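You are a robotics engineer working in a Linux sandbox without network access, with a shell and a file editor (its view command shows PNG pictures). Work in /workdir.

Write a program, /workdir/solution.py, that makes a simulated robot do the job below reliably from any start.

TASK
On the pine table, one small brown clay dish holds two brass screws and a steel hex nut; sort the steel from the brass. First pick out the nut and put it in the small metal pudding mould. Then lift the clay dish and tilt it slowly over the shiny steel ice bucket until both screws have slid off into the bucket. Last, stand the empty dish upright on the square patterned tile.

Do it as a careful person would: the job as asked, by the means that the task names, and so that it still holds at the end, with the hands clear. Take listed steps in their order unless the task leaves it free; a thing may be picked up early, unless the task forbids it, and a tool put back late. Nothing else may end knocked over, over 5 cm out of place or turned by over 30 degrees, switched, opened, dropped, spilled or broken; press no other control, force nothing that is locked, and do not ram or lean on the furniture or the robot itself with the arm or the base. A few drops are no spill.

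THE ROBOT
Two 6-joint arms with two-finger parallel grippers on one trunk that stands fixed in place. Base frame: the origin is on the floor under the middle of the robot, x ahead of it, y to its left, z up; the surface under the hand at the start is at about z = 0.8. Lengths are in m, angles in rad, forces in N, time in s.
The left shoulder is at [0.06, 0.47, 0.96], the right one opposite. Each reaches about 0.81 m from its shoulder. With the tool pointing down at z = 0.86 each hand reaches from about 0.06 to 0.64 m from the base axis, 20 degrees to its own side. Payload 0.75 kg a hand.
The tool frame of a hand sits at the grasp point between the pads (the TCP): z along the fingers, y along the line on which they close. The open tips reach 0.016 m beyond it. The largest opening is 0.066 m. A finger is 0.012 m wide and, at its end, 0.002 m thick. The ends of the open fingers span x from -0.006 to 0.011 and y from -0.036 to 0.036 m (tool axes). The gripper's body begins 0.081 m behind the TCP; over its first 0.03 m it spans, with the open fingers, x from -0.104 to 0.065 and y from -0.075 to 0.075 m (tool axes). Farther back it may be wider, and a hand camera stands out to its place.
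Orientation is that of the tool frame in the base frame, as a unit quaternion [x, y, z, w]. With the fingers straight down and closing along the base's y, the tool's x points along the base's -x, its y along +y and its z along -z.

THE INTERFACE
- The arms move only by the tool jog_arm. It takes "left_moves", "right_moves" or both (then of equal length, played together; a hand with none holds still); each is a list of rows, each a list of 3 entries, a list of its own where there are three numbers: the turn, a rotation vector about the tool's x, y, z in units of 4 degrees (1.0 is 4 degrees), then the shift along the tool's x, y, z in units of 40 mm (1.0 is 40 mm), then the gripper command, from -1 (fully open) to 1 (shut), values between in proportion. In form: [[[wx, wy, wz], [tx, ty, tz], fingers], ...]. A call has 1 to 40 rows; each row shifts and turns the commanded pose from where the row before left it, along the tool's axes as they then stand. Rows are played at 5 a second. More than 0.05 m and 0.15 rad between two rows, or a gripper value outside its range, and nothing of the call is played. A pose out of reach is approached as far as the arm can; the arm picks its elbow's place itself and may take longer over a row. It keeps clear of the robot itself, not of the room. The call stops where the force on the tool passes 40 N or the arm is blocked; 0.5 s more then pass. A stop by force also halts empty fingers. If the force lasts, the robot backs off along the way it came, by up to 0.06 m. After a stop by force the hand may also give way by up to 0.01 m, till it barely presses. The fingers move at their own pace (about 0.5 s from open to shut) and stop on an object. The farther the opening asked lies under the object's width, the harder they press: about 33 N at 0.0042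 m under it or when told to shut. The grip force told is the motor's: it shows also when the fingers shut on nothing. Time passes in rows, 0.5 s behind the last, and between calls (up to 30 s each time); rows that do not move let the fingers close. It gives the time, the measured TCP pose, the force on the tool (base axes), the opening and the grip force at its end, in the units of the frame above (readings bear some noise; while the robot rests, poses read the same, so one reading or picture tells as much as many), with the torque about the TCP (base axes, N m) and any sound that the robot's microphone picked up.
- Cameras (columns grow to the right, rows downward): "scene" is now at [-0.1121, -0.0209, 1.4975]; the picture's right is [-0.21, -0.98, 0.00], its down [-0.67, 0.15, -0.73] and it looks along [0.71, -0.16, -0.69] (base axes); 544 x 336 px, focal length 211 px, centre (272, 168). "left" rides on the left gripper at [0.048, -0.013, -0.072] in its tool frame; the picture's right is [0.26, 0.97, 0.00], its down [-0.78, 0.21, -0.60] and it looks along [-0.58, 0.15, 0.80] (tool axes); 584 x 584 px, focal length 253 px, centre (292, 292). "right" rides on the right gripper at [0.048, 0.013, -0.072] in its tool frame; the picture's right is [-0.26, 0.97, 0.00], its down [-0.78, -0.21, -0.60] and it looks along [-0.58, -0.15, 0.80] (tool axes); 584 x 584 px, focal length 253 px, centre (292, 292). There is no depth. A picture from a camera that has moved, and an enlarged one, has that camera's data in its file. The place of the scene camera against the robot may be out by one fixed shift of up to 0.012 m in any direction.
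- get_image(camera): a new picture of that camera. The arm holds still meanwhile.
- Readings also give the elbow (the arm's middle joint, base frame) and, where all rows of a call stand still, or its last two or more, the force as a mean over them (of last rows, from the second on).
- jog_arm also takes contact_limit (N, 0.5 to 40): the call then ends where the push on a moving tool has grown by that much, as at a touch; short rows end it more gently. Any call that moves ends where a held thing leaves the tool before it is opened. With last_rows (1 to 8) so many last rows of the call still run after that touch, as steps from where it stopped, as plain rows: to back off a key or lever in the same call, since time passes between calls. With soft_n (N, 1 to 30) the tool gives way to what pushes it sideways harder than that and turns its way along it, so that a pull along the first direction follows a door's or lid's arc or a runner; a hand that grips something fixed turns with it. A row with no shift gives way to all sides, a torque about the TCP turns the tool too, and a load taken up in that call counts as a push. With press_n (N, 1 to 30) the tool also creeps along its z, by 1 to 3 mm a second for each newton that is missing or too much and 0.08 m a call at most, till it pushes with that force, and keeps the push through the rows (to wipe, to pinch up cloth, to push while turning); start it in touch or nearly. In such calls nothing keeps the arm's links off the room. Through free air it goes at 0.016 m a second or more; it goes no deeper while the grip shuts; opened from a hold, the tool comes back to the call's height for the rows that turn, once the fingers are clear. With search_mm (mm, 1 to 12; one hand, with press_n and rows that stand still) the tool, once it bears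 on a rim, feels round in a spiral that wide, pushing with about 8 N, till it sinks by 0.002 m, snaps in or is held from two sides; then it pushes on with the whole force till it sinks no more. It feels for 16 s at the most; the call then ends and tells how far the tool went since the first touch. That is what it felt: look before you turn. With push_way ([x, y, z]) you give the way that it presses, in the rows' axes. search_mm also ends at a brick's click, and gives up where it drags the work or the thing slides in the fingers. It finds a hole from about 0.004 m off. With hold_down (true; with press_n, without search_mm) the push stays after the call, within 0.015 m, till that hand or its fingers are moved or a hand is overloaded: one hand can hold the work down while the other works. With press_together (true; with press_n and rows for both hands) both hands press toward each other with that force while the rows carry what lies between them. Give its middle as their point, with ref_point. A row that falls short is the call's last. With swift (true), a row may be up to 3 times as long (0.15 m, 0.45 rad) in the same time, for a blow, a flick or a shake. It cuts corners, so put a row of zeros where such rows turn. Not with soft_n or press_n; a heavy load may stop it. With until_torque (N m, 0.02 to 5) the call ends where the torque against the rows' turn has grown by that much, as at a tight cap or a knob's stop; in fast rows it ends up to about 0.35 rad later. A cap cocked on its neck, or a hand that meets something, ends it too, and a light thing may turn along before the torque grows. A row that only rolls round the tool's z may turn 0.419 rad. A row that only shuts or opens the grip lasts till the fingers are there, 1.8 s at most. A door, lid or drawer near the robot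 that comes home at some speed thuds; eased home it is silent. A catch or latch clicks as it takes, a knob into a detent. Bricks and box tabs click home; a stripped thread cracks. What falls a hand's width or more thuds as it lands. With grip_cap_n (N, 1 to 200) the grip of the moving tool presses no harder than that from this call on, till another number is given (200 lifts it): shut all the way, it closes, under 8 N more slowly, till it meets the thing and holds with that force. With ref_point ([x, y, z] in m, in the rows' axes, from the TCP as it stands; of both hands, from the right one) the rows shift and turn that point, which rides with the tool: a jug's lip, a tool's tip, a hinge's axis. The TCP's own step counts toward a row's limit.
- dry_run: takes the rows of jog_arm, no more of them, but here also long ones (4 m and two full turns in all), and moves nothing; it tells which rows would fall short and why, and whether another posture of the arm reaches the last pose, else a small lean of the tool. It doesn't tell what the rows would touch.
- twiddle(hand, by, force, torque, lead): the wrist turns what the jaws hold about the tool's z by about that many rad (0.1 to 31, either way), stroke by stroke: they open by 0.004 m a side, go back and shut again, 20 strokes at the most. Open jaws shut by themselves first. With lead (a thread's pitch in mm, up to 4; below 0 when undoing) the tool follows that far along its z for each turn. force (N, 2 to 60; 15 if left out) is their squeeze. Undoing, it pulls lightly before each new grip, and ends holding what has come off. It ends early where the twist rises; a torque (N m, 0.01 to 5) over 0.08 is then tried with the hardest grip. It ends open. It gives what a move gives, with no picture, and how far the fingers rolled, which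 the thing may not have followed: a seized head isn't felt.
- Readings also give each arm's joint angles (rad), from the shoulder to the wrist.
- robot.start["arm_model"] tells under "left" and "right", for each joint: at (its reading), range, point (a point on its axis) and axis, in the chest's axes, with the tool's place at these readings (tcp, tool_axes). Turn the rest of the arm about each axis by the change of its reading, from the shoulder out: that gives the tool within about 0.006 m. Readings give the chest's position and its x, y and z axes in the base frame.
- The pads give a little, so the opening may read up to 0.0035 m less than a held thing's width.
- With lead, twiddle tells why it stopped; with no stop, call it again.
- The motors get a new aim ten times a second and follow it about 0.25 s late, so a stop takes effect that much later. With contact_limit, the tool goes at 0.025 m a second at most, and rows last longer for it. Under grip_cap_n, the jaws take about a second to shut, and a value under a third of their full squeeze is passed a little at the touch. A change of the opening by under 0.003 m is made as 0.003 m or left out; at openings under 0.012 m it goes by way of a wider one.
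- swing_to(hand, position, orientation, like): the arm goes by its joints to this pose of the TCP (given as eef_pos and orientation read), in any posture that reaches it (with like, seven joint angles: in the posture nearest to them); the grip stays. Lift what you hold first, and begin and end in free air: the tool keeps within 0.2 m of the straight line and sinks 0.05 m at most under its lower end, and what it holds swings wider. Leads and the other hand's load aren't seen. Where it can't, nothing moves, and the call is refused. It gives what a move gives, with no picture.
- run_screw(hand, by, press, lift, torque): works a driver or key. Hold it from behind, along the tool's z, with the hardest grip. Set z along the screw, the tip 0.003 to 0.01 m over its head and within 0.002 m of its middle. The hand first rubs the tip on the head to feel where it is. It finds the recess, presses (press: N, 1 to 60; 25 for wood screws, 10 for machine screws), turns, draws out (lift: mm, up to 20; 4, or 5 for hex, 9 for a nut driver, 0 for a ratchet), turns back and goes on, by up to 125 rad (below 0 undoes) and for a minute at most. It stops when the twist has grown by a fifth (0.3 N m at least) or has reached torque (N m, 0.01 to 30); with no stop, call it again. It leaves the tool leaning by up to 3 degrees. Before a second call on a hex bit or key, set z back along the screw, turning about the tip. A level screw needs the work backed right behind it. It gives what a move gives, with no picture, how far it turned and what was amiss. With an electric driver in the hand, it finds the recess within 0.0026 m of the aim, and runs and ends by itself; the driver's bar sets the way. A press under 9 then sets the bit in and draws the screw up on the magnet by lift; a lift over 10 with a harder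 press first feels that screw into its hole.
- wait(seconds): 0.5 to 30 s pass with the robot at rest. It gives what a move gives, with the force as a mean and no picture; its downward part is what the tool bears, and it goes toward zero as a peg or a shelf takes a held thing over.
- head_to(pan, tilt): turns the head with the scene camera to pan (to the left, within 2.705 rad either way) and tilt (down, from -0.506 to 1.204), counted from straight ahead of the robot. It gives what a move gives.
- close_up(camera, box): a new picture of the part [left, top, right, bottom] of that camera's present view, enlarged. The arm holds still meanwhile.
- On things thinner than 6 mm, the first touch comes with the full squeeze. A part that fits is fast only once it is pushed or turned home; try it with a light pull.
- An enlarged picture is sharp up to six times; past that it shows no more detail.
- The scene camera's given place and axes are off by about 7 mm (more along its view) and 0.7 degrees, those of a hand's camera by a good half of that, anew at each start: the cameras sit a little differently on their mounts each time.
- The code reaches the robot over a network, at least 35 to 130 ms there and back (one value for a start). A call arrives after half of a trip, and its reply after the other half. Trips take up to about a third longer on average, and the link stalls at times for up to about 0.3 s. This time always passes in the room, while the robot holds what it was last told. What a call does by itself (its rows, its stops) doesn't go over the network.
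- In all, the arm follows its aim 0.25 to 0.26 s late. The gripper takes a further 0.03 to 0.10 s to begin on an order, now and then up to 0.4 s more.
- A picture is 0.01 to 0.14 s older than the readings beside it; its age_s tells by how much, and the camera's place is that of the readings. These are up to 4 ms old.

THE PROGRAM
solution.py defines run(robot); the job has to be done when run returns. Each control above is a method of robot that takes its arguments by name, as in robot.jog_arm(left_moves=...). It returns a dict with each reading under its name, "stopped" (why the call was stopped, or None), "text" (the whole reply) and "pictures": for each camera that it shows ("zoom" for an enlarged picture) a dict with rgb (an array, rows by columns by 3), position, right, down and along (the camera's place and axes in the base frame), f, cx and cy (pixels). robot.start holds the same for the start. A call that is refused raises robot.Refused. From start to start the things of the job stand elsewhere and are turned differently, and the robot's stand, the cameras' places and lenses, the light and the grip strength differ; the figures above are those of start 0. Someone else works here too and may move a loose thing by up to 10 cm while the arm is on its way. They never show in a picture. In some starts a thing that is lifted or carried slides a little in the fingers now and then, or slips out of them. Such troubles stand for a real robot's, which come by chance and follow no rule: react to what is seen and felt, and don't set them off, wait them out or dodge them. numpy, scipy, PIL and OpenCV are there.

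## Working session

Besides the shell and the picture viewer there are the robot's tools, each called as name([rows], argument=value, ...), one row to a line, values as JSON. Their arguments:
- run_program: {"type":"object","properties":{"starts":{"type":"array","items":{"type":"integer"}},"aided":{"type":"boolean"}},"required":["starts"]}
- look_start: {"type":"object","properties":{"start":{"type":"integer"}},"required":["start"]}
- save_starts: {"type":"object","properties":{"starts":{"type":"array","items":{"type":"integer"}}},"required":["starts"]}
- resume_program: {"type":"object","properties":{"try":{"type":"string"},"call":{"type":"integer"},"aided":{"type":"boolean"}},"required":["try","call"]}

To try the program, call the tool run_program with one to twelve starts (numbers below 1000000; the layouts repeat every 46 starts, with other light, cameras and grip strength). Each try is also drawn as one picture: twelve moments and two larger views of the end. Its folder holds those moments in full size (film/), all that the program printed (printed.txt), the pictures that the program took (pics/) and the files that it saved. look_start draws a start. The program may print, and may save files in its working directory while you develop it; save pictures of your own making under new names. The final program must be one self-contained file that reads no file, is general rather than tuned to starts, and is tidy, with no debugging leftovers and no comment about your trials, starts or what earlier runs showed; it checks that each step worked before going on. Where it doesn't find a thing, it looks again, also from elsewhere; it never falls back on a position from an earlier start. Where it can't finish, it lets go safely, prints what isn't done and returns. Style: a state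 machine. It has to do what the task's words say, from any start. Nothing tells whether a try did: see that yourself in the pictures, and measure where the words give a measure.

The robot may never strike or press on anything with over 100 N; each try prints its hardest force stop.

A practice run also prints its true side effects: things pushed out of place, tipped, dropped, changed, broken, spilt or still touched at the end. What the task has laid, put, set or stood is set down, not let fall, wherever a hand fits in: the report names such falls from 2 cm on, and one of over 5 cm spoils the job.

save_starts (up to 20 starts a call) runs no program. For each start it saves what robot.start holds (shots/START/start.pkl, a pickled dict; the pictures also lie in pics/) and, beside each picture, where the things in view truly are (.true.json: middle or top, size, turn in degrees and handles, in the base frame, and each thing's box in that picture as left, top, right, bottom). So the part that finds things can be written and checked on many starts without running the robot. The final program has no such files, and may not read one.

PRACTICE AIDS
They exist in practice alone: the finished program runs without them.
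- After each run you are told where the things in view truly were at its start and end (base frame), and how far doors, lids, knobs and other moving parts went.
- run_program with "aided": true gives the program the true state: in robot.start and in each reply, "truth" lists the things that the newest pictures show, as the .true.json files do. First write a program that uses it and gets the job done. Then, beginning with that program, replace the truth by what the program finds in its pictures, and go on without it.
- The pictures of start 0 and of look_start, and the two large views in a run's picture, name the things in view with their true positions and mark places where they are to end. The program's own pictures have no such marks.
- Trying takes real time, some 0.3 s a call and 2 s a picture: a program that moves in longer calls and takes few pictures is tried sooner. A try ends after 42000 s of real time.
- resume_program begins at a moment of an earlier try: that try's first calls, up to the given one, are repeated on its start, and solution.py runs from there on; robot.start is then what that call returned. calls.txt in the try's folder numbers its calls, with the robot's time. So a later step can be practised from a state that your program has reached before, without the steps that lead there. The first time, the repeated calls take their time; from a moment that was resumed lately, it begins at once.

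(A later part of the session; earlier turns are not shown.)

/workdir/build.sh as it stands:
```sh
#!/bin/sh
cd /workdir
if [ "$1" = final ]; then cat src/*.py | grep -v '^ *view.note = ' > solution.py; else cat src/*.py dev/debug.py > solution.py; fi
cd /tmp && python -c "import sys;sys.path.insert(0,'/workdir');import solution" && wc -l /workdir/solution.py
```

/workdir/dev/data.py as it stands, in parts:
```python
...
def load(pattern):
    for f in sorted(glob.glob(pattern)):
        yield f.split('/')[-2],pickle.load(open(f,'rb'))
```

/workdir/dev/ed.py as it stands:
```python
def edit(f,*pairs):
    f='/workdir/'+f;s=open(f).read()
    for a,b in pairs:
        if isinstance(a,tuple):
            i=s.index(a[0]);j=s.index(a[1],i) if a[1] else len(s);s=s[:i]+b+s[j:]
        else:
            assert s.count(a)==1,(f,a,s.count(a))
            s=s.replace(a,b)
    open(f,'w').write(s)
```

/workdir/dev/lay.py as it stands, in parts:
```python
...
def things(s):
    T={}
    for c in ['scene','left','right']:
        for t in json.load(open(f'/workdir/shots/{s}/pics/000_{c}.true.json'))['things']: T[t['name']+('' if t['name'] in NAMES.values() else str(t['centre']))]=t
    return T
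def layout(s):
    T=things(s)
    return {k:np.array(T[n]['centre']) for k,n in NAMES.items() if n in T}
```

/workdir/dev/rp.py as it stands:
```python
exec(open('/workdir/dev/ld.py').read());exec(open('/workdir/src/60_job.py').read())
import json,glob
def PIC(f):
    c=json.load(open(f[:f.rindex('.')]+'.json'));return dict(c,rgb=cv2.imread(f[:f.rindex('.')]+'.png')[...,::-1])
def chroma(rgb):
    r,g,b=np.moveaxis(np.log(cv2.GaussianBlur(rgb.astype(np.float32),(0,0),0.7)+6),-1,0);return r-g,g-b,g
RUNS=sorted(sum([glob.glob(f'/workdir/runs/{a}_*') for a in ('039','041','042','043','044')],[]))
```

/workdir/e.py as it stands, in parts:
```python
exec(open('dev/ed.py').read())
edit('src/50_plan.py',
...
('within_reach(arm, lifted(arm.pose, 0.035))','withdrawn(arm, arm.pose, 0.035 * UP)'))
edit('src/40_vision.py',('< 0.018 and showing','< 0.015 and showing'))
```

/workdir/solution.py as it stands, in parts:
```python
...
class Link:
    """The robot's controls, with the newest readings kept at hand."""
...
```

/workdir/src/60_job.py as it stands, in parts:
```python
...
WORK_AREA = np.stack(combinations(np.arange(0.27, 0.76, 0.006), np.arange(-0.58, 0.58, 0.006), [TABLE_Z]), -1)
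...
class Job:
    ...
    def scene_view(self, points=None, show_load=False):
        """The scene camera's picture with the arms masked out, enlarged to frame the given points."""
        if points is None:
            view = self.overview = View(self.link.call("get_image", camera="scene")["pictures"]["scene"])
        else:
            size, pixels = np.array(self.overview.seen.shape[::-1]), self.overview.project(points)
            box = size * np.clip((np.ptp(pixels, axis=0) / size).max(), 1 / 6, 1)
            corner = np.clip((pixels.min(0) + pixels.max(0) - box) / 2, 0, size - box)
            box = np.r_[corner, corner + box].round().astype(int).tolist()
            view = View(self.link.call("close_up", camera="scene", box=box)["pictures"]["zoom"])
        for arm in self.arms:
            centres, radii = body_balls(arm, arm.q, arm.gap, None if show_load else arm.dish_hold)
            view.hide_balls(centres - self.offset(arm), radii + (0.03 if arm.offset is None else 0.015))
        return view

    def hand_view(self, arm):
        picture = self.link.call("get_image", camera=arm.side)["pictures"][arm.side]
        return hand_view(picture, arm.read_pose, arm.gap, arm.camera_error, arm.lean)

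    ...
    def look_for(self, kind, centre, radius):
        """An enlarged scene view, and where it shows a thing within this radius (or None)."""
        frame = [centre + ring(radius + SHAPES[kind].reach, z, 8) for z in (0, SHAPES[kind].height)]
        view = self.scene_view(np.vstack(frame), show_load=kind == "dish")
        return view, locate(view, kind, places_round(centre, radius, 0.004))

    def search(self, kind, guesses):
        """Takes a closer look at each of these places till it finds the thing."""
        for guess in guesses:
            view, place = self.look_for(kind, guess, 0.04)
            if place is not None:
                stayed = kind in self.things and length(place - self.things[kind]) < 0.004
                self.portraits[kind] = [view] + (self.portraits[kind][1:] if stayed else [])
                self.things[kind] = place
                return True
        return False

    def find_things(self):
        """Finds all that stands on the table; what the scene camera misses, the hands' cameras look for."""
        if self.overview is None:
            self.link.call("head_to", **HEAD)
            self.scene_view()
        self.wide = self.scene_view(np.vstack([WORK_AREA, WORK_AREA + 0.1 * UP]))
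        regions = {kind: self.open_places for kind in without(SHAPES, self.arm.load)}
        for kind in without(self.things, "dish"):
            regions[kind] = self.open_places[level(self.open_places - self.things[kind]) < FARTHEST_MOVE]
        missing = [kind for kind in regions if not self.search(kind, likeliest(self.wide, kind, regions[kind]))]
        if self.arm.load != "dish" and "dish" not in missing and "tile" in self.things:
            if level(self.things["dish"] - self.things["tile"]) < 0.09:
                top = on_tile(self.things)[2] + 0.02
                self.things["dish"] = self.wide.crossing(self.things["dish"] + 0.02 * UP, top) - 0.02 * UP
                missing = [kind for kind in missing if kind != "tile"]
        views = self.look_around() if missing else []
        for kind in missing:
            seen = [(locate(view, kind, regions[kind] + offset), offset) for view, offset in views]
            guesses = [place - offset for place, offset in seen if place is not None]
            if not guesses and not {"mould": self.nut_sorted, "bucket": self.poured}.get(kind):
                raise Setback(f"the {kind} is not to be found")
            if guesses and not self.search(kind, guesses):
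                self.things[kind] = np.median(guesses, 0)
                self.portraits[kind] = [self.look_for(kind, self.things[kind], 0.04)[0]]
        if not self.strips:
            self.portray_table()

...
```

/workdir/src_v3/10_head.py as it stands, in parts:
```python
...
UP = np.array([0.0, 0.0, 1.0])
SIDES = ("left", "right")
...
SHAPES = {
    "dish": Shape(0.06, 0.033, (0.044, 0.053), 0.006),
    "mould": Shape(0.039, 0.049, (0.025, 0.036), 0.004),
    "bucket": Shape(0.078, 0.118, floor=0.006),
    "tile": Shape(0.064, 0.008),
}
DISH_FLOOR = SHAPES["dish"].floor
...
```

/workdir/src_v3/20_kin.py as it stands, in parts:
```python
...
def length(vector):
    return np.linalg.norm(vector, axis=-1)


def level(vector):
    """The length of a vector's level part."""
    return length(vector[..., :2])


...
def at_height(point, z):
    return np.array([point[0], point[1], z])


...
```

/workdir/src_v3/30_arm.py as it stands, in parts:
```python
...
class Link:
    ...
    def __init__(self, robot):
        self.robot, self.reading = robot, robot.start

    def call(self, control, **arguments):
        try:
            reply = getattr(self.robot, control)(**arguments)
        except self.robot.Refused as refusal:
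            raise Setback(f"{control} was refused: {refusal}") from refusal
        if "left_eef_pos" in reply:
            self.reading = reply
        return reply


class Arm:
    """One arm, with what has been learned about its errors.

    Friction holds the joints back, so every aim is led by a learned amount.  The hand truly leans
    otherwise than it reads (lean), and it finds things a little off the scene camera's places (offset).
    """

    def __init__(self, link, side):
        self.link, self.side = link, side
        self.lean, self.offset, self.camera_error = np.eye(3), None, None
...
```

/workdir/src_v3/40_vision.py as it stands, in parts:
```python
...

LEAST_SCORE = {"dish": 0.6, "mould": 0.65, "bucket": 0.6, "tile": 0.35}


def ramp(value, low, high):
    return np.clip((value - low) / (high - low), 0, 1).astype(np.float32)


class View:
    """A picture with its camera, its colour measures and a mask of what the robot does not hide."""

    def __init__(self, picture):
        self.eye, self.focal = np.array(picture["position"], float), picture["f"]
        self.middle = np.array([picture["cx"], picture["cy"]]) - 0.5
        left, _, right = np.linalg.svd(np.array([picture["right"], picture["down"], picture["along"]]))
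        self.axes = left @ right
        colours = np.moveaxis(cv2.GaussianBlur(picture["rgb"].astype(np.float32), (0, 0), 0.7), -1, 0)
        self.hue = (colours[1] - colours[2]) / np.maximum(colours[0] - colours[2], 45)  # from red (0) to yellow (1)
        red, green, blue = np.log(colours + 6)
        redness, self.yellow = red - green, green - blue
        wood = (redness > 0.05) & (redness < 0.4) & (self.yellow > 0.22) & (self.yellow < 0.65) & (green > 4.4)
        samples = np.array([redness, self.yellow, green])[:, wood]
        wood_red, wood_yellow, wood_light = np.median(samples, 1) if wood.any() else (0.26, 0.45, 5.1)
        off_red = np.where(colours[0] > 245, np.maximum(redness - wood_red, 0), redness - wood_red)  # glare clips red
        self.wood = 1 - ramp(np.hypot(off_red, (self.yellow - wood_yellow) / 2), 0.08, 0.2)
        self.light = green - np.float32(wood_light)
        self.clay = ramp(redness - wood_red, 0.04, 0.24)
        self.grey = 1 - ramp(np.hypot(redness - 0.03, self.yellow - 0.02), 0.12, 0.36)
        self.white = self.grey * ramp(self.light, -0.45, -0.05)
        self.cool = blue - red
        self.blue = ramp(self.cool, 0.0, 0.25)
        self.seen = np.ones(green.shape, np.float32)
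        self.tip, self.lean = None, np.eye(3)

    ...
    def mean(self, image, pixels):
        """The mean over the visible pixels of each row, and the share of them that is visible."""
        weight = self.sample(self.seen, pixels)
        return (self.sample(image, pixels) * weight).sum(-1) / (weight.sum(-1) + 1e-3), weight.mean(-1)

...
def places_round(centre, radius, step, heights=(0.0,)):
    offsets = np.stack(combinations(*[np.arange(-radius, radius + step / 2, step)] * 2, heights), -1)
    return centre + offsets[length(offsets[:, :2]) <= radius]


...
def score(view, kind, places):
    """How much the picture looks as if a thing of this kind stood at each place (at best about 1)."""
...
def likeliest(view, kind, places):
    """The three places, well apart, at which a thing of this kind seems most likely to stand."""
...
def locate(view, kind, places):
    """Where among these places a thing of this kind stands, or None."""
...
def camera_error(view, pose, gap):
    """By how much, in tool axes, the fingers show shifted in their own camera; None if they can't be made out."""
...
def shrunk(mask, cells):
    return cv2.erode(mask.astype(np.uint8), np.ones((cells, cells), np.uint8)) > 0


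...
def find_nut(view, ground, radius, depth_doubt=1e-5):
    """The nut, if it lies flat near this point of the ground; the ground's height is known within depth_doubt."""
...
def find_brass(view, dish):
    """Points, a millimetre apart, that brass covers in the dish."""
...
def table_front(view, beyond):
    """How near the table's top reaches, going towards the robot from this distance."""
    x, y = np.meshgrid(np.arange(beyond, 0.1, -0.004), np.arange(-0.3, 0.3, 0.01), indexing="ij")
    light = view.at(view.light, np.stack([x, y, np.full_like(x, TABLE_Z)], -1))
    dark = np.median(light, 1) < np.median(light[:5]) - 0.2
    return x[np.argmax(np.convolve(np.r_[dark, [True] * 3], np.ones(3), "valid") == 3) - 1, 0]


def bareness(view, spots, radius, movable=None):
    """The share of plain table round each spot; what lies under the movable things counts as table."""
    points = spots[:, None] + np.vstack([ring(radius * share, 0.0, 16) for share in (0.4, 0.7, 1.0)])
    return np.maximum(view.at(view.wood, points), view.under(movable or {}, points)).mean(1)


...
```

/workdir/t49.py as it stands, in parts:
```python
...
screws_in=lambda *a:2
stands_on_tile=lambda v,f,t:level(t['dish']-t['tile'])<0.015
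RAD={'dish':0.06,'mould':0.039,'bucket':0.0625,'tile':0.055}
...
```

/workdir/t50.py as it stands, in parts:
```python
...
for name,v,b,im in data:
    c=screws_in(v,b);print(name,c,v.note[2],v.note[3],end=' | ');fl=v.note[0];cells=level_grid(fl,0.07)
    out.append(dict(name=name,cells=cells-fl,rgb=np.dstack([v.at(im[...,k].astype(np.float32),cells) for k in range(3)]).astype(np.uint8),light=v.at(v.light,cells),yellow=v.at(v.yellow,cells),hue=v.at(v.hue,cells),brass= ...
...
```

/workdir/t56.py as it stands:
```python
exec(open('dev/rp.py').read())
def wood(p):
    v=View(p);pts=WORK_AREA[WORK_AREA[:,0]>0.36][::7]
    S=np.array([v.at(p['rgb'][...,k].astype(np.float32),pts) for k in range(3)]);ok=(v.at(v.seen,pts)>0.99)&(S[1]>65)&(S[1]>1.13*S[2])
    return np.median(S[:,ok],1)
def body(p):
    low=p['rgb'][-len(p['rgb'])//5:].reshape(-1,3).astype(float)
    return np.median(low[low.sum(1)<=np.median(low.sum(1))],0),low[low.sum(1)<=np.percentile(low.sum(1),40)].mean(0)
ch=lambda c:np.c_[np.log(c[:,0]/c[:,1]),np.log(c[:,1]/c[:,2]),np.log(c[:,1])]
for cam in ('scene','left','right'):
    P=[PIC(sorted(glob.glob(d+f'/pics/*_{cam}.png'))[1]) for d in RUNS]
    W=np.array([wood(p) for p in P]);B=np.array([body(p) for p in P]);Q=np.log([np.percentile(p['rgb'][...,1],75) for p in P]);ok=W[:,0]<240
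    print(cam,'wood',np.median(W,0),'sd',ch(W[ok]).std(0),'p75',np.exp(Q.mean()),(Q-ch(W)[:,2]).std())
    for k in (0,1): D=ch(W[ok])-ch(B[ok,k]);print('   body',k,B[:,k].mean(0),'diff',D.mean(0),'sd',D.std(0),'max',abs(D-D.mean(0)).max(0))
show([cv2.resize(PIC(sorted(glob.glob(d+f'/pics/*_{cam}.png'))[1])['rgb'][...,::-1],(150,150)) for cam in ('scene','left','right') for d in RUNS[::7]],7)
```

```bash
cd /workdir && cat > t57.py <<'EOF'
exec(open('t56.py').read().split("for cam in ('scene'")[0])
def body(p,q,k):
    c=p['rgb'].astype(np.float32);b=cv2.blur(c,(3,3)).max(-1)
    m=shrunk(b<=np.percentile(b,q),k)
    return c[m].mean(0)/c[m].mean(0)[1],m.sum()
for cam in ('scene','left','right'):
    P=[PIC(sorted(glob.glob(d+f'/pics/*_{cam}.png'))[1]) for d in RUNS]
    W=np.array([wood(p) for p in P]);ok=W[:,0]<240
    for q in (20,30):
      for k in (11,21):
        r=[body(p,q,k) for p in P];B=np.array([x[0] for x in r]);D=(ch(W[ok])-ch(B[ok]))[:,:2];print(cam,q,k,np.median(B,0),'diff',D.mean(0),'sd',D.std(0),'max',abs(D-D.mean(0)).max(0),min(x[1] for x in r))
EOF
python t57.py
```

```text
scene 20 11 [1.002 1.    1.055] diff [0.262 0.447] sd [0.009 0.012] max [0.025 0.03 ] 17465
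scene 20 21 [0.999 1.    1.06 ] diff [0.266 0.451] sd [0.011 0.012] max [0.045 0.028] 11674
scene 30 11 [0.999 1.    1.062] diff [0.266 0.451] sd [0.01  0.014] max [0.027 0.035] 32132
scene 30 21 [0.993 1.    1.068] diff [0.273 0.457] sd [0.008 0.012] max [0.022 0.028] 23668
left 20 11 [1.103 1.    0.963] diff [0.178 0.374] sd [0.014 0.017] max [0.039 0.051] 43336
left 20 21 [1.101 1.    0.963] diff [0.179 0.374] sd [0.014 0.017] max [0.04  0.051] 28247
left 30 11 [1.081 1.    0.982] diff [0.198 0.393] sd [0.016 0.019] max [0.04  0.041] 71948
left 30 21 [1.074 1.    0.987] diff [0.206 0.399] sd [0.016 0.019] max [0.035 0.043] 55732
right 20 11 [1.105 1.    0.953] diff [0.156 0.358] sd [0.015 0.015] max [0.038 0.032] 44925
right 20 21 [1.101 1.    0.955] diff [0.157 0.36 ] sd [0.015 0.014] max [0.038 0.031] 28246
right 30 11 [1.076 1.    0.972] diff [0.177 0.382] sd [0.015 0.016] max [0.041 0.049] 74523
right 30 21 [1.068 1.    0.978] diff [0.184 0.388] sd [0.015 0.016] max [0.04  0.047] 58153
```

```bash
cd /workdir && cp -r src src_v4 && python - <<'EOF'
exec(open('dev/ed.py').read())
edit('src/30_arm.py',
('''        self.robot, self.reading = robot, robot.start
''','''        self.robot, self.reading, self.gains = robot, robot.start, {}
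'''),
('''            self.reading = reply
        return reply
''','''            self.reading = reply
        return reply

    def picture(self, camera, box=None):
        """A new picture, whole or enlarged, with the gains that balanced the first one from that camera."""
        if box:
            picture = self.call("close_up", camera=camera, box=box)["pictures"]["zoom"]
        else:
            picture = self.call("get_image", camera=camera)["pictures"][camera]
        if camera not in self.gains:
            self.gains[camera] = balance(picture["rgb"], FINGER_TINT if camera in SIDES else TRUNK_TINT)
        return {**picture, "gains": self.gains[camera]}
'''))
edit('src/40_vision.py',
('''LEAST_SCORE = {"dish": 0.6, "mould": 0.65, "bucket": 0.6, "tile": 0.35}
''','''LEAST_SCORE = {"dish": 0.6, "mould": 0.65, "bucket": 0.6, "tile": 0.35}
TRUNK_TINT, FINGER_TINT = (0.995, 1.0, 1.06), (1.085, 1.0, 0.975)  # red, green and blue of the robot's dark greys
'''),
('''class View:
''','''def balance(rgb, tint):
    """Gains that bring a picture to the usual brightness, and its darkest part, which is the robot, to this tint."""
    colours = cv2.blur(rgb.astype(np.float32), (5, 5)).reshape(-1, 3) + 1
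    dark = colours[colours.max(1) <= np.percentile(colours.max(1), 25)]
    return np.float32(tint / np.median(dark / dark[:, 1:2], 0) * 165 / np.percentile(colours[:, 1], 75))


class View:
'''),
('''        colours = np.moveaxis(cv2.GaussianBlur(picture["rgb"].astype(np.float32), (0, 0), 0.7), -1, 0)
''','''        raw = cv2.GaussianBlur(picture["rgb"].astype(np.float32), (0, 0), 0.7)
        colours = np.moveaxis(raw * picture["gains"], -1, 0)
'''),
('''        redness, self.yellow = red - green, green - blue
''','''        redness, self.yellow = red - green, green - blue
        redness = np.where(raw[..., 0] > 248, np.maximum(redness, 0.6 * self.yellow), redness)  # glare clips red first
'''),
('''        off_red = np.where(colours[0] > 245, np.maximum(redness - wood_red, 0), redness - wood_red)  # glare clips red
        self.wood = 1 - ramp(np.hypot(off_red, (self.yellow - wood_yellow) / 2), 0.08, 0.2)
''','''        self.wood = 1 - ramp(np.hypot(redness - wood_red, (self.yellow - wood_yellow) / 2), 0.08, 0.2)
'''))
edit('src/60_job.py',
('''View(self.link.call("get_image", camera="scene")["pictures"]["scene"])''','''View(self.link.picture("scene"))'''),
('''            box = np.r_[corner, corner + box].round().astype(int).tolist()
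            view = View(self.link.call("close_up", camera="scene", box=box)["pictures"]["zoom"])
''','''            view = View(self.link.picture("scene", np.r_[corner, corner + box].round().astype(int).tolist()))
'''),
('''        picture = self.link.call("get_image", camera=arm.side)["pictures"][arm.side]
        return hand_view(picture, arm.read_pose,''','''        return hand_view(self.link.picture(arm.side), arm.read_pose,'''),
('''            picture = self.link.call("get_image", camera=arm.side)["pictures"][arm.side]
            arm.camera_error = camera_error(View(picture), arm.read_pose, arm.gap)''','''            arm.camera_error = camera_error(View(self.link.picture(arm.side)), arm.read_pose, arm.gap)'''))
s=open('dev/rp.py').read().replace("return dict(c,rgb=","return dict(c,gains=np.float32(1),rgb=");open('dev/rp.py','w').write(s)
EOF
cat > dev/defects.py <<'EOF'
DEFECTS={'none':{},'cool':dict(g=(0.82,1,1.15)),'warm':dict(g=(1.18,1,0.83)),'green':dict(g=(0.9,1.05,0.9)),'pink':dict(g=(1.05,0.9,1.05)),'dark':dict(g=0.5),'bright':dict(g=1.35),'glare':dict(g=1.6),'blur':dict(b=1.5),'noise':dict(n=8),'haze':dict(h=0.2)}
def spoil(rgb,name,zoom=1):
    D=DEFECTS[name];x=rgb.astype(np.float32)*np.float32(D.get('g',1))
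    if 'b' in D: x=cv2.GaussianBlur(x,(0,0),D['b'])
    if 'n' in D: x=x+np.random.normal(0,D['n'],x.shape)
    if 'h' in D: x=x*(1-D['h'])+D['h']*160
    return np.clip(x.round(),0,255).astype(np.uint8)
EOF
cat > t58.py <<'EOF'
exec(open('dev/rp.py').read());exec(open('dev/defects.py').read())
if sys.argv[1]=='old': exec(open('src_v4/40_vision.py').read());balance=lambda *a:1
for name in sys.argv[3:] or DEFECTS:
    out={k:[] for k in [*SHAPES,'nut']};br=[];fr=[];ba=[];bad=[]
    for d in RUNS[::int(sys.argv[2])]:
        s=int(d.split('start')[1]);L={k:at_height(p,0.8) for k,p in layout(s%46).items()}
        if s==491 and name!='none': continue
        g=balance(spoil(PIC(sorted(glob.glob(d+'/pics/*_scene.png'))[1])['rgb'],name),TRUNK_TINT)
        Z=sorted(glob.glob(d+'/pics/*_zoom.png'))
        if s==491: Z=[Z[i] for i in (0,1,9,12,8,1,1,1,1,1)]
        def V(i): p=PIC(Z[i]);return View(dict(p,rgb=spoil(p['rgb'],name),gains=g))
        w=V(0);fr.append(table_front(w,min(L[k][0] for k in SHAPES)));ba.append((bareness(w,WORK_AREA[::11],0.04)>0.6).mean())
        for i,k in enumerate(SHAPES):
            v=V(i+1);pl=places_round(L[k],0.04,0.004);p=locate(v,k,pl)
            first=any(level(q-L[k])<0.04 for q in likeliest(w,k,WORK_AREA[::3]))
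            out[k].append((score(v,k,pl).max(),p is not None and first))
            if not out[k][-1][1]: bad.append(f'{s}{k[0]}')
            if k=='dish' and p is not None:
                v=V(9);n=find_nut(v,p+DISH_FLOOR*UP,0.04);out['nut'].append((np.ravel(v.note)[0],bool(n)));br.append(len(find_brass(v,p)))
    print('%-6s'%name,' '.join('%s %.2f/%.2f x%d'%(k[:1],np.mean([a for a,b in o]),min(a for a,b in o),sum(not b for a,b in o)) for k,o in out.items() if o),'brass',np.percentile(br or [0],[0,50,100]).round(),'front %.3f bare %.2f/%.2f'%(np.mean(fr),np.mean(ba),min(ba)),bad[:4],flush=True)
EOF
(OMP_NUM_THREADS=1 timeout 560 python t58.py old 4 > o_old.txt 2>&1 &  OMP_NUM_THREADS=1 timeout 560 python t58.py new 4 > o_new.txt 2>&1; wait); cat o_old.txt; echo; cat o_new.txt
```

```text
none   d 0.90/0.86 x0 m 0.98/0.90 x0 b 0.89/0.82 x0 t 0.81/0.76 x0 n 0.00/0.00 x12 brass [0. 0. 0.] front 0.323 bare 0.75/0.72 []
cool   d 0.88/0.80 x0 m 0.21/0.09 x12 b 0.34/0.07 x12 t 0.07/0.00 x12 n 0.00/0.00 x12 brass [0. 0. 0.] front 0.323 bare 0.64/0.06 ['379m', '379b', '379t', '462m']
warm   d 0.82/0.62 x0 m 0.64/0.43 x6 b 0.57/0.41 x7 t 0.42/0.08 x5 n 0.00/0.00 x12 brass [0. 0. 0.] front 0.323 bare 0.58/0.21 ['466b', '470t', '474m', '474b']
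green  d 0.90/0.86 x0 m 0.60/0.42 x8 b 0.53/0.36 x12 t 0.29/0.04 x9 n 0.00/0.00 x12 brass [0. 0. 0.] front 0.323 bare 0.75/0.72 ['379m', '379b', '379t', '462m']
pink   d 0.88/0.76 x0 m 0.63/0.56 x9 b 0.63/0.52 x6 t 0.52/0.21 x4 n 0.00/0.00 x12 brass [0. 0. 0.] front 0.323 bare 0.75/0.70 ['379m', '462m', '462b', '466m']
dark   d 0.90/0.85 x0 m 0.98/0.88 x0 b 0.88/0.81 x0 t 0.80/0.76 x0 n 0.00/0.00 x12 brass [0. 0. 0.] front 0.323 bare 0.76/0.72 []
bright d 0.89/0.81 x0 m 0.98/0.91 x0 b 0.87/0.79 x0 t 0.77/0.63 x0 n 0.00/0.00 x12 brass [0. 0. 0.] front 0.323 bare 0.71/0.61 []
glare  d 0.86/0.80 x0 m 0.92/0.56 x1 b 0.82/0.74 x0 t 0.46/0.09 x5 n 0.00/0.00 x12 brass [0. 0. 0.] front 0.323 bare 0.72/0.50 ['462m', '462t', '466t', '482t']
blur   d 0.91/0.86 x0 m 0.98/0.89 x0 b 0.88/0.81 x0 t 0.79/0.74 x0 n 0.00/0.00 x12 brass [0. 0. 0.] front 0.323 bare 0.76/0.73 []
noise  d 0.89/0.84 x0 m 0.97/0.85 x0 b 0.83/0.74 x0 t 0.80/0.76 x0 n 0.00/0.00 x12 brass [0. 0. 0.] front 0.323 bare 0.74/0.71 []
haze   d 0.80/0.73 x0 m 0.81/0.64 x1 b 0.74/0.59 x1 t 0.68/0.60 x0 n 0.00/0.00 x12 brass [0. 0. 0.] front 0.322 bare 0.87/0.82 ['379m', '494b']

none   d 0.90/0.86 x0 m 1.00/0.99 x0 b 0.90/0.86 x0 t 0.81/0.76 x0 n 0.00/0.00 x12 brass [0. 0. 0.] front 0.323 bare 0.75/0.72 []
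cool   d 0.90/0.86 x0 m 0.99/0.97 x0 b 0.89/0.83 x0 t 0.80/0.75 x0 n 0.00/0.00 x12 brass [0. 0. 0.] front 0.323 bare 0.75/0.72 []
warm   d 0.90/0.85 x0 m 1.00/0.99 x0 b 0.90/0.86 x0 t 0.81/0.73 x0 n 0.00/0.00 x12 brass [0. 0. 0.] front 0.323 bare 0.74/0.71 []
green  d 0.90/0.86 x0 m 1.00/0.99 x0 b 0.90/0.86 x0 t 0.81/0.76 x0 n 0.00/0.00 x12 brass [0. 0. 0.] front 0.323 bare 0.75/0.72 []
pink   d 0.90/0.86 x0 m 1.00/0.99 x0 b 0.90/0.85 x0 t 0.81/0.76 x0 n 0.00/0.00 x12 brass [0. 0. 0.] front 0.323 bare 0.75/0.72 []
dark   d 0.90/0.86 x0 m 1.00/0.99 x0 b 0.90/0.85 x0 t 0.81/0.76 x0 n 0.00/0.00 x12 brass [0. 0. 0.] front 0.323 bare 0.75/0.72 []
bright d 0.90/0.83 x0 m 1.00/0.99 x0 b 0.89/0.83 x0 t 0.79/0.63 x0 n 0.00/0.00 x12 brass [0. 0. 0.] front 0.323 bare 0.73/0.70 []
glare  d 0.87/0.81 x0 m 0.98/0.91 x0 b 0.85/0.79 x0 t 0.48/0.09 x4 n 0.00/0.00 x12 brass [0. 0. 0.] front 0.323 bare 0.70/0.63 ['462t', '482t', '486t', '490t']
blur   d 0.91/0.86 x0 m 1.00/0.99 x0 b 0.90/0.85 x0 t 0.80/0.74 x0 n 0.00/0.00 x12 brass [0. 0. 0.] front 0.323 bare 0.76/0.73 []
noise  d 0.89/0.84 x0 m 0.98/0.97 x0 b 0.85/0.81 x0 t 0.81/0.76 x0 n 0.00/0.00 x12 brass [0. 0. 0.] front 0.323 bare 0.74/0.71 []
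haze   d 0.80/0.73 x0 m 0.76/0.67 x0 b 0.71/0.57 x1 t 0.64/0.59 x0 n 0.00/0.00 x12 brass [0. 0. 0.] front 0.322 bare 0.87/0.82 ['494b']
```

```bash
cd /workdir && python - <<'EOF'
exec(open('dev/ed.py').read())
edit('src/60_job.py',
('''    def search(self, kind, guesses):
''','''    def note_place(self, kind, place, view):
        stayed = kind in self.things and length(place - self.things[kind]) < 0.008
        self.portraits[kind] = [view] + (self.portraits[kind][1:] if stayed else [])
        self.things[kind] = place

    def search(self, kind, guesses):
'''),
('''                stayed = kind in self.things and length(place - self.things[kind]) < 0.004
                self.portraits[kind] = [view] + (self.portraits[kind][1:] if stayed else [])
                self.things[kind] = place
''','''                self.note_place(kind, place, view)
'''),
('''                self.things[kind] = np.median(guesses, 0)
                self.portraits[kind] = [self.look_for(kind, self.things[kind], 0.04)[0]]
''','''                place = np.median(guesses, 0)
                self.note_place(kind, place, self.look_for(kind, place, 0.04)[0])
'''))
EOF
sed -i 's/v=V(9)/v=V(10)/; s/(0,1,9,12,8,1,1,1,1,1)/(0,1,9,12,8,1,1,1,1,1,1)/' t58.py
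(OMP_NUM_THREADS=1 timeout 560 python t58.py new 1 none > o_old.txt 2>&1 &  OMP_NUM_THREADS=1 timeout 560 python t58.py new 4 > o_new.txt 2>&1; wait); cat o_old.txt; OMP_NUM_THREADS=1 python t58.py old 1 none; echo; sed 's/ d .* n / n /' o_new.txt
```

```text
none   d 0.91/0.86 x0 m 1.00/0.98 x0 b 0.91/0.82 x0 t 0.81/0.68 x0 n 0.96/0.89 x0 brass [111. 197. 245.] front 0.320 bare 0.75/0.66 []
none   d 0.91/0.86 x0 m 0.97/0.26 x1 b 0.88/0.36 x1 t 0.80/0.36 x0 n 0.95/0.57 x0 brass [121. 194. 245.] front 0.320 bare 0.75/0.66 ['491m', '491b']

none   n 0.96/0.93 x0 brass [125. 198. 237.] front 0.323 bare 0.75/0.72 []
cool   n 0.96/0.92 x0 brass [117. 182. 229.] front 0.323 bare 0.75/0.72 []
warm   n 0.96/0.92 x0 brass [130. 200. 240.] front 0.323 bare 0.74/0.71 []
green  n 0.96/0.93 x0 brass [125. 196. 226.] front 0.323 bare 0.75/0.72 []
pink   n 0.96/0.93 x0 brass [129. 194. 224.] front 0.323 bare 0.75/0.72 []
dark   n 0.96/0.93 x0 brass [127. 197. 234.] front 0.323 bare 0.75/0.72 []
bright n 0.97/0.94 x0 brass [ 92. 184. 233.] front 0.323 bare 0.73/0.70 []
glare  n 0.97/0.94 x0 brass [ 74. 158. 204.] front 0.323 bare 0.70/0.63 ['462t', '482t', '486t', '490t']
blur   n 0.92/0.87 x0 brass [ 78. 192. 219.] front 0.323 bare 0.76/0.73 []
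noise  n 0.96/0.93 x0 brass [ 85. 174. 213.] front 0.323 bare 0.74/0.71 []
haze   n 0.90/0.84 x0 brass [ 0.  0. 35.] front 0.322 bare 0.87/0.82 ['494b']
```

```bash
cd /workdir && cat > db.sh <<'EOF'
#!/bin/sh
# db.sh START:defect ... : debug build that spoils all pictures at those (saved) starts
cd /workdir; ./build.sh >/dev/null; cat dev/defects.py >> solution.py
python - "$@" >> solution.py <<'PY'
import sys,pickle
M={}
for a in sys.argv[1:]:
    s,n=a.split(':');r=pickle.load(open(f'shots/{s}/start.pkl','rb'));M[round(float(r['pictures']['scene']['f']),1)]=n
print('_M=',M)
print('''_c2=Link.call
def _c3(self,control,**kw):
    r=_c2(self,control,**kw);n=_M.get(round(float(self.robot.start['pictures']['scene']['f']),1))
    if n and self.n==1: print('DEFECT',n)
    if n:
        for p in (r.get('pictures') or {}).values(): p['rgb']=spoil(p['rgb'],n)
    return r
Link.call=_c3''')
PY
cd /tmp && python -c "import sys;sys.path.insert(0,'/workdir');import solution;print(solution._M)"
EOF
chmod +x db.sh; ./db.sh 1000:cool 1001:warm 1002:dark 1003:bright 1004:blur 1006:noise
```

```text
{205.9: 'cool', 207.1: 'warm', 242.6: 'dark', 202.1: 'bright', 216.5: 'blur', 265.1: 'noise'}
```

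run_program(starts=[1000,1001,1002,1003,1004,1006,491,1070,1151,1071,1135,1074], aided=true)

```text
start 1000: the program ran to its end; ended at 225 s after 195 calls; force stops 0; side effects: none; picture: runs/054_start1000/film.png
truly, at the start (base frame, m): flan mould middle [0.396, 0.398, 0.824], turned 163.0 degrees; small clay dish middle [0.57, 0.168, 0.817], turned 90.0 degrees; ice bucket middle [0.61, 0.338, 0.859], turned 90.0 degrees; tile coaster middle [0.477, -0.041, 0.804], turned -119.0 degrees
truly, at the end (base frame, m): hex nut middle [0.397, 0.396, 0.808], turned -6.0 degrees; flan mould middle [0.396, 0.398, 0.824], turned 163.0 degrees; small clay dish middle [0.477, -0.045, 0.825], turned 62.0 degrees; ice bucket middle [0.61, 0.338, 0.859], turned 90.0 degrees; brass screw middle [0.599, 0.364, 0.807], turned 16.0 degrees; brass screw middle [0.61, 0.346, 0.811], turned -81.0 degrees; tile coaster middle [0.477, -0.041, 0.804], turned -119.0 degrees
truly, parts that move: almond cracker lever turns from 0 (shut) to 80 (open) degrees: -0 at the start, -0 to -0 on the way, -0 at the end
DEFECT cool
Setback: the dish slipped from the fingers

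start 1001: the program ran to its end; ended at 199 s after 172 calls; force stops 0; side effects: none; picture: runs/054_start1001/film.png
truly, at the start (base frame, m): hex nut middle [0.531, 0.038, 0.81], turned 93.0 degrees; flan mould middle [0.384, 0.172, 0.824], turned -117.0 degrees; small clay dish middle [0.52, 0.038, 0.817], turned 90.0 degrees; ice bucket middle [0.56, 0.208, 0.859], turned 90.0 degrees; brass screw middle [0.512, 0.061, 0.81], turned 89.0 degrees; brass screw middle [0.519, 0.018, 0.81], turned 96.0 degrees; tile coaster middle [0.509, -0.172, 0.804], turned -169.0 degrees
truly, at the end (base frame, m): flan mould middle [0.384, 0.172, 0.824], turned -117.0 degrees; small clay dish middle [0.508, -0.174, 0.825], turned 18.0 degrees; ice bucket middle [0.56, 0.208, 0.859], turned 90.0 degrees; brass screw middle [0.541, 0.216, 0.807], turned -101.0 degrees; brass screw middle [0.558, 0.205, 0.807], turned 56.0 degrees; tile coaster middle [0.509, -0.172, 0.804], turned -169.0 degrees
truly, parts that move: almond cracker lever turns from 0 (shut) to 80 (open) degrees: -0 at the start, -0 to -0 on the way, -0 at the end
DEFECT warm

start 1002: the program ran to its end; ended at 218 s after 204 calls; force stops 0; side effects: none; picture: runs/054_start1002/film.png
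truly, at the start (base frame, m): hex nut middle [0.581, -0.027, 0.81], turned 93.0 degrees; flan mould middle [0.438, 0.239, 0.824], turned 23.0 degrees; small clay dish middle [0.57, -0.027, 0.817], turned 90.0 degrees; ice bucket middle [0.61, 0.143, 0.859], turned 90.0 degrees; brass screw middle [0.562, -0.004, 0.81], turned 89.0 degrees; tile coaster middle [0.531, -0.252, 0.804], turned 142.0 degrees
truly, at the end (base frame, m): hex nut middle [0.426, 0.234, 0.808], turned 122.0 degrees; flan mould middle [0.438, 0.239, 0.824], turned 23.0 degrees; small clay dish middle [0.525, -0.249, 0.825], turned -30.0 degrees; ice bucket middle [0.61, 0.143, 0.859], turned 90.0 degrees; brass screw middle [0.615, 0.167, 0.807], turned 167.0 degrees; brass screw middle [0.595, 0.135, 0.807], turned -173.0 degrees; tile coaster middle [0.531, -0.252, 0.804], turned 142.0 degrees
truly, parts that move: olive pitter lever turns from 0 (shut) to 80 (open) degrees: -0 at the start, -0 to -0 on the way, -0 at the end; almond cracker lever turns from 0 (shut) to 80 (open) degrees: -0 at the start, -0 to -0 on the way, -0 at the end
DEFECT dark

start 1003: the program ran to its end; ended at 143 s after 127 calls; force stops 0; side effects: none; picture: runs/054_start1003/film.png
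truly, at the start (base frame, m): flan mould middle [0.424, 0.335, 0.824], turned 79.0 degrees; small clay dish middle [0.614, 0.06, 0.817], turned 90.0 degrees; ice bucket middle [0.65, 0.268, 0.859], turned 102.0 degrees; tile coaster middle [0.509, -0.083, 0.804], turned 87.0 degrees
truly, at the end (base frame, m): hex nut middle [0.42, 0.345, 0.808], turned 55.0 degrees; flan mould middle [0.424, 0.335, 0.824], turned 79.0 degrees; small clay dish middle [0.51, -0.087, 0.825], turned 69.0 degrees; ice bucket middle [0.65, 0.268, 0.859], turned 102.0 degrees; brass screw middle [0.639, 0.261, 0.807], turned -117.0 degrees; brass screw middle [0.63, 0.28, 0.807], turned -96.0 degrees; tile coaster middle [0.509, -0.083, 0.804], turned 87.0 degrees
truly, parts that move: olive pitter lever turns from 0 (shut) to 80 (open) degrees: -0 at the start, -0 to -0 on the way, -0 at the end; almond cracker lever turns from 0 (shut) to 80 (open) degrees: -0 at the start, -0 to -0 on the way, -0 at the end
DEFECT bright

start 1004: the program ran to its end; ended at 146 s after 124 calls; force stops 0; side effects: none; picture: runs/054_start1004/film.png
truly, at the start (base frame, m): flan mould middle [0.349, 0.195, 0.824], turned 91.0 degrees; small clay dish middle [0.52, 0.099, 0.817], turned 90.0 degrees; ice bucket middle [0.56, 0.269, 0.859], turned 90.0 degrees; tile coaster middle [0.503, -0.056, 0.804], turned 105.0 degrees
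truly, at the end (base frame, m): flan mould middle [0.349, 0.195, 0.824], turned 91.0 degrees; small clay dish middle [0.504, -0.058, 0.825], turned 62.0 degrees; ice bucket middle [0.56, 0.269, 0.859], turned 90.0 degrees; brass screw middle [0.574, 0.278, 0.808], turned -36.0 degrees; brass screw middle [0.546, 0.273, 0.807], turned -61.0 degrees; tile coaster middle [0.503, -0.056, 0.804], turned 105.0 degrees
truly, parts that move: almond cracker lever turns from 0 (shut) to 80 (open) degrees: -0 at the start, -0 to -0 on the way, -0 at the end
DEFECT blur

start 1006: the program ran to its end; ended at 247 s after 232 calls; force stops 0; side effects: none; picture: runs/054_start1006/film.png
truly, at the start (base frame, m): hex nut middle [0.581, 0.069, 0.81], turned 93.0 degrees; flan mould middle [0.458, 0.297, 0.824], turned 3.0 degrees; small clay dish middle [0.57, 0.069, 0.817], turned 90.0 degrees; ice bucket middle [0.61, 0.239, 0.859], turned 90.0 degrees; brass screw middle [0.562, 0.092, 0.81], turned 89.0 degrees; brass screw middle [0.569, 0.049, 0.81], turned 96.0 degrees; tile coaster middle [0.561, -0.115, 0.804], turned -118.0 degrees
truly, at the end (base frame, m): hex nut middle [0.456, 0.296, 0.808], turned 58.0 degrees; flan mould middle [0.458, 0.297, 0.824], turned 4.0 degrees; small clay dish middle [0.561, -0.119, 0.825], turned 60.0 degrees; ice bucket middle [0.61, 0.239, 0.859], turned 90.0 degrees; brass screw middle [0.621, 0.217, 0.808], turned -137.0 degrees; brass screw middle [0.607, 0.257, 0.807], turned 69.0 degrees; tile coaster middle [0.561, -0.115, 0.804], turned -118.0 degrees
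truly, parts that move: kitchen scale tare button slides from 0 (shut) to 2 (open) mm: -0 at the start, -0 to -0 on the way, -0 at the end; burger press lever turns from 0 (shut) to 80 (open) degrees: -0 at the start, -0 to -0 on the way, -0 at the end
DEFECT noise
Setback: the dish slipped from the fingers
Setback: the right camera does not find the screw
Setback: the right camera does not find the screw

start 491: the program ran to its end; ended at 178 s after 162 calls; force stops 0; side effects: none; picture: runs/054_start491/film.png
truly, at the start (base frame, m): flan mould middle [0.394, 0.25, 0.824], turned -81.0 degrees; small clay dish middle [0.52, 0.056, 0.817], turned 90.0 degrees; ice bucket middle [0.56, 0.226, 0.859], turned 90.0 degrees; tile coaster middle [0.445, -0.144, 0.804], turned -120.0 degrees
truly, at the end (base frame, m): hex nut middle [0.383, 0.245, 0.813], turned 147.0 degrees; flan mould middle [0.394, 0.25, 0.824], turned -81.0 degrees; small clay dish middle [0.449, -0.147, 0.825], turned -21.0 degrees; ice bucket middle [0.56, 0.226, 0.859], turned 90.0 degrees; brass screw middle [0.566, 0.233, 0.807], turned -29.0 degrees; brass screw middle [0.589, 0.233, 0.807], turned -77.0 degrees; tile coaster middle [0.445, -0.144, 0.804], turned -120.0 degrees

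start 1070: the program ran to its end; ended at 199 s after 181 calls; force stops 0; side effects: none; picture: runs/054_start1070/film.png
truly, at the start (base frame, m): hex nut middle [0.494, 0.01, 0.81], turned 93.0 degrees; flan mould middle [0.367, 0.209, 0.824], turned 84.0 degrees; small clay dish middle [0.483, 0.01, 0.817], turned 90.0 degrees; ice bucket middle [0.523, 0.18, 0.859], turned 90.0 degrees; brass screw middle [0.475, 0.033, 0.81], turned 89.0 degrees; tile coaster middle [0.391, -0.185, 0.804], turned -15.0 degrees
truly, at the end (base frame, m): hex nut middle [0.364, 0.209, 0.808], turned 64.0 degrees; flan mould middle [0.364, 0.21, 0.824], turned 85.0 degrees; small clay dish middle [0.386, -0.183, 0.825], turned -49.0 degrees; ice bucket middle [0.459, 0.166, 0.859], turned 89.0 degrees; brass screw middle [0.457, 0.171, 0.808], turned 136.0 degrees; brass screw middle [0.486, 0.167, 0.807], turned 91.0 degrees; tile coaster middle [0.391, -0.185, 0.804], turned -15.0 degrees
Setback: the bucket is not where it was

start 1151: the program ran to its end; ended at 183 s after 167 calls; force stops 0; side effects: none; picture: runs/054_start1151/film.png
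truly, at the start (base frame, m): flan mould middle [0.37, 0.162, 0.824], turned 179.0 degrees; small clay dish middle [0.576, 0.01, 0.817], turned 90.0 degrees; ice bucket middle [0.604, 0.222, 0.859], turned -2.0 degrees; tile coaster middle [0.517, -0.137, 0.804], turned 55.0 degrees
truly, at the end (base frame, m): flan mould middle [0.37, 0.162, 0.824], turned 179.0 degrees; small clay dish middle [0.522, -0.137, 0.825], turned 84.0 degrees; ice bucket middle [0.604, 0.222, 0.859], turned -2.0 degrees; brass screw middle [0.618, 0.2, 0.808], turned -147.0 degrees; brass screw middle [0.598, 0.248, 0.807], turned 30.0 degrees; tile coaster middle [0.517, -0.137, 0.804], turned 55.0 degrees
truly, parts that move: olive pitter lever turns from 0 (shut) to 80 (open) degrees: -0 at the start, -0 to -0 on the way, -0 at the end; burger press lever turns from 0 (shut) to 80 (open) degrees: -0 at the start, -0 to -0 on the way, -0 at the end; almond cracker lever turns from 0 (shut) to 80 (open) degrees: -0 at the start, -0 to -0 on the way, -0 at the end

start 1071: the program ran to its end; ended at 275 s after 232 calls; force stops 0; side effects: none; picture: runs/054_start1071/film.png
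truly, at the start (base frame, m): hex nut middle [0.581, -0.017, 0.81], turned 93.0 degrees; flan mould middle [0.449, 0.003, 0.824], turned -93.0 degrees; small clay dish middle [0.57, -0.017, 0.817], turned 90.0 degrees; ice bucket middle [0.61, 0.153, 0.859], turned 90.0 degrees; brass screw middle [0.562, 0.006, 0.81], turned 89.0 degrees; brass screw middle [0.569, -0.037, 0.81], turned 96.0 degrees; tile coaster middle [0.459, -0.197, 0.804], turned 172.0 degrees
truly, at the end (base frame, m): flan mould middle [0.446, 0.002, 0.824], turned -97.0 degrees; small clay dish middle [0.466, -0.204, 0.825], turned -65.0 degrees; ice bucket middle [0.61, 0.153, 0.859], turned 90.0 degrees; brass screw middle [0.603, 0.132, 0.808], turned 175.0 degrees; brass screw middle [0.606, 0.141, 0.808], turned 0.0 degrees; tile coaster middle [0.459, -0.197, 0.804], turned 172.0 degrees
truly, parts that move: almond cracker lever turns from 0 (shut) to 80 (open) degrees: -0 at the start, -0 to -0 on the way, -0 at the end; olive pitter lever turns from 0 (shut) to 80 (open) degrees: -0 at the start, -0 to -0 on the way, -0 at the end
Setback: the dish is not where it was

start 1135: the program ran to its end; ended at 204 s after 187 calls; force stops 0; side effects: none; picture: runs/054_start1135/film.png
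truly, at the start (base frame, m): flan mould middle [0.394, 0.25, 0.824], turned -81.0 degrees; small clay dish middle [0.52, 0.056, 0.817], turned 90.0 degrees; ice bucket middle [0.56, 0.226, 0.859], turned 90.0 degrees; tile coaster middle [0.445, -0.144, 0.804], turned -120.0 degrees
truly, at the end (base frame, m): hex nut middle [0.392, 0.248, 0.808], turned 148.0 degrees; flan mould middle [0.394, 0.25, 0.824], turned -81.0 degrees; small clay dish middle [0.438, -0.142, 0.825], turned -16.0 degrees; ice bucket middle [0.56, 0.226, 0.859], turned 90.0 degrees; brass screw middle [0.539, 0.235, 0.808], turned -133.0 degrees; brass screw middle [0.564, 0.256, 0.809], turned -4.0 degrees; tile coaster middle [0.445, -0.144, 0.804], turned -120.0 degrees
truly, parts that move: almond cracker lever turns from 0 (shut) to 80 (open) degrees: -0 at the start, -0 to -0 on the way, -0 at the end
Setback: the dish is not where it was

start 1074: the program ran to its end; ended at 199 s after 173 calls; force stops 0; side effects: none; picture: runs/054_start1074/film.png
truly, at the start (base frame, m): hex nut middle [0.531, -0.057, 0.81], turned 93.0 degrees; flan mould middle [0.392, 0.243, 0.824], turned 79.0 degrees; small clay dish middle [0.52, -0.057, 0.817], turned 90.0 degrees; ice bucket middle [0.56, 0.113, 0.859], turned 90.0 degrees; brass screw middle [0.512, -0.034, 0.81], turned 89.0 degrees; brass screw middle [0.519, -0.077, 0.81], turned 96.0 degrees; tile coaster middle [0.544, -0.234, 0.804], turned -142.0 degrees
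truly, at the end (base frame, m): hex nut middle [0.389, 0.251, 0.808], turned 66.0 degrees; flan mould middle [0.392, 0.243, 0.824], turned 79.0 degrees; small clay dish middle [0.546, -0.234, 0.825], turned 31.0 degrees; ice bucket middle [0.56, 0.113, 0.859], turned 90.0 degrees; brass screw middle [0.555, 0.125, 0.808], turned 119.0 degrees; brass screw middle [0.558, 0.099, 0.808], turned 118.0 degrees; tile coaster middle [0.544, -0.234, 0.804], turned -142.0 degrees
```

```bash
cd /workdir && for s in 1000 1001 1002 1003 1004 1006 491 1070 1151 1071 1135 1074; do f=runs/054_start$s/log.txt; echo "$s $(grep -o 'N([^)]*)' $f | tail -1) $(grep -h 'holds_nut\|screws_in\|stands_on' $f | tr -s ' ' | tr '\n' ';' | sed 's/holds_nut/H/g;s/screws_in/S/g;s/stands_on_tile/T/g') nut $(grep 'find_nut (' $f | sed -E 's/.*\) //' | tr '\n' ' ' | cut -c1-40)"; done; grep 'sight#' runs/054_start1004/log.txt | head -3; grep 'loose' runs/054_start1006/log.txt | cut -c1-200 | head -5; grep -h 'resemblance' runs/054_*/log.txt | awk '{print $2,$3}' | grep -v nan | sort -k2 -n | tr '\n' ';' | cut -c1-500
```

```text
1000 N(0.397,0.396,0.808 t0)  H True 2451 0.91; S 3 [370, 76]; T True 0 [ 0.7 -4.3 8. ]; nut [0.93] [0.84] [0.83] 
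1001 N(0.380,0.179,0.808 t0)  H True 2451 0.86; S 2 [166, 175]; T True 0 [-1.2 -2.5 8. ]; nut [0.94] [0.98] [0.96] 
1002 N(0.426,0.234,0.808 t0)  H True 2451 0.87; S 2 [183, 168]; T False 10 [19. -8.2 8. ]; T True 0 [-7.7 4.9 8. ]; nut [0.96] [0.96] [0.98] 
1003 N(0.420,0.345,0.808 t0)  H True 2411 0.90; S 2 [184, 163]; T True 0 [ 1.7 -3.7 8. ]; nut [0.95] [0.95] [0.97] 
1004 N(0.353,0.193,0.808 t0)  H True 2451 0.87; S 2 [107, 191]; T True 0 [ 1.5 -1.6 8. ]; nut [0.88] [0.94] [0.96] 
1006 N(0.456,0.296,0.808 t0)  H True 2451 0.97; S 4 [298, 225, 172]; T True 0 [ 3.9 -5.1 8. ]; nut [0.96] [0.9] [0.95] 
491 N(0.383,0.245,0.813 t90)  H True 2451 0.26; S 2 [363]; T True 0 [ 5.8 -1.9 8. ]; nut [0.96] [0.98] [0.97] 
1070 N(0.364,0.209,0.808 t0)  H True 2451 1.01; S 2 [178, 178]; T True 0 [-3. 1.7 8. ]; nut [0.95] [0.99] [0.96] 
1151 N(0.370,0.168,0.808 t0)  H True 2406 0.81; S 3 [293, 175]; T True 0 [6.6 1. 8. ]; nut [0.96] [0.92] [0.95] [0.97] 
1071 N(0.452,0.009,0.808 t0)  H True 2349 0.99; S 2 [366]; T True 0 [ 7.3 -9.2 8. ]; nut [0.91] [0.95] [0.98] 
1135 N(0.392,0.248,0.808 t0)  H True 2451 0.82; S 3 [359, 208]; T True 0 [-5.3 1.9 8. ]; nut [0.98] [0.87] [0.98] 
1074 N(0.389,0.251,0.808 t0)  H True 2445 0.96; S 2 [372]; T True 0 [ 5.3 -1.2 8. ]; nut [0.98] [0.98] [0.99] [0.99] 
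  sight#24 dish off [ -5.1 -12.4   3.2] lean [-3.4  1.3] [1. 1. 1. 1.]
  sight#27 dish off [ -3.7 -13.    1.7] lean [-3.5  2.1] [0.98 0.7  0.98 0.95]
  sight#41 mould off [ -1.  -13.8   8.6] lean [-3.   1.6] [0.88 0.88 0.88 0.88]
    loose#82 [('screw', 81, 20, 10, [0.753, -0.596]), ('screw', 70, 22, 9, [0.755, -0.621])] -> [('screw', [0.753, -0.596])]
    loose#85 [('screw', 76, 17, 12, [0.69, 0.384]), ('screw', 90, 23, 20, [0.712, 0.377])] -> []
    loose#86 [('screw', 125, 19, 13, [0.693, 0.389])] -> []
    loose#104 [('screw', 164, 39, 13, [0.681, -0.092]), ('screw', 70, 17, 13, [0.685, -0.01])] -> [('screw', [0.681, -0.092])]
    loose#113 [('nut', 66, 10, 6, [0.713, -0.041]), ('nut', 99, 16, 10, [0.737, -0.041]), ('screw', 67, 17, 10, [0.669, 0.004]), ('screw', 103, 11, 10, [0.691, -0.036])] -> []
bucket 0.07;bucket 0.23;bucket 0.43;bucket 0.45;bucket 0.46;tile 0.47;bucket 0.48;bucket 0.52;bucket 0.53;bucket 0.54;bucket 0.55;bucket 0.57;bucket 0.58;bucket 0.60;bucket 0.62;bucket 0.62;tile 0.64;tile 0.64;tile 0.65;bucket 0.66;bucket 0.67;bucket 0.67;bucket 0.68;bucket 0.68;tile 0.69;tile 0.69;bucket 0.70;bucket 0.71;bucket 0.71;tile 0.71;bucket 0.73;bucket 0.76;bucket 0.76;bucket 0.77;bucket 0.78;bucket 0.78;bucket 0.80;bucket 0.81;bucket 0.82;bucket 0.83;bucket 0.83;bucket 0.83;bucket 0.8
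```

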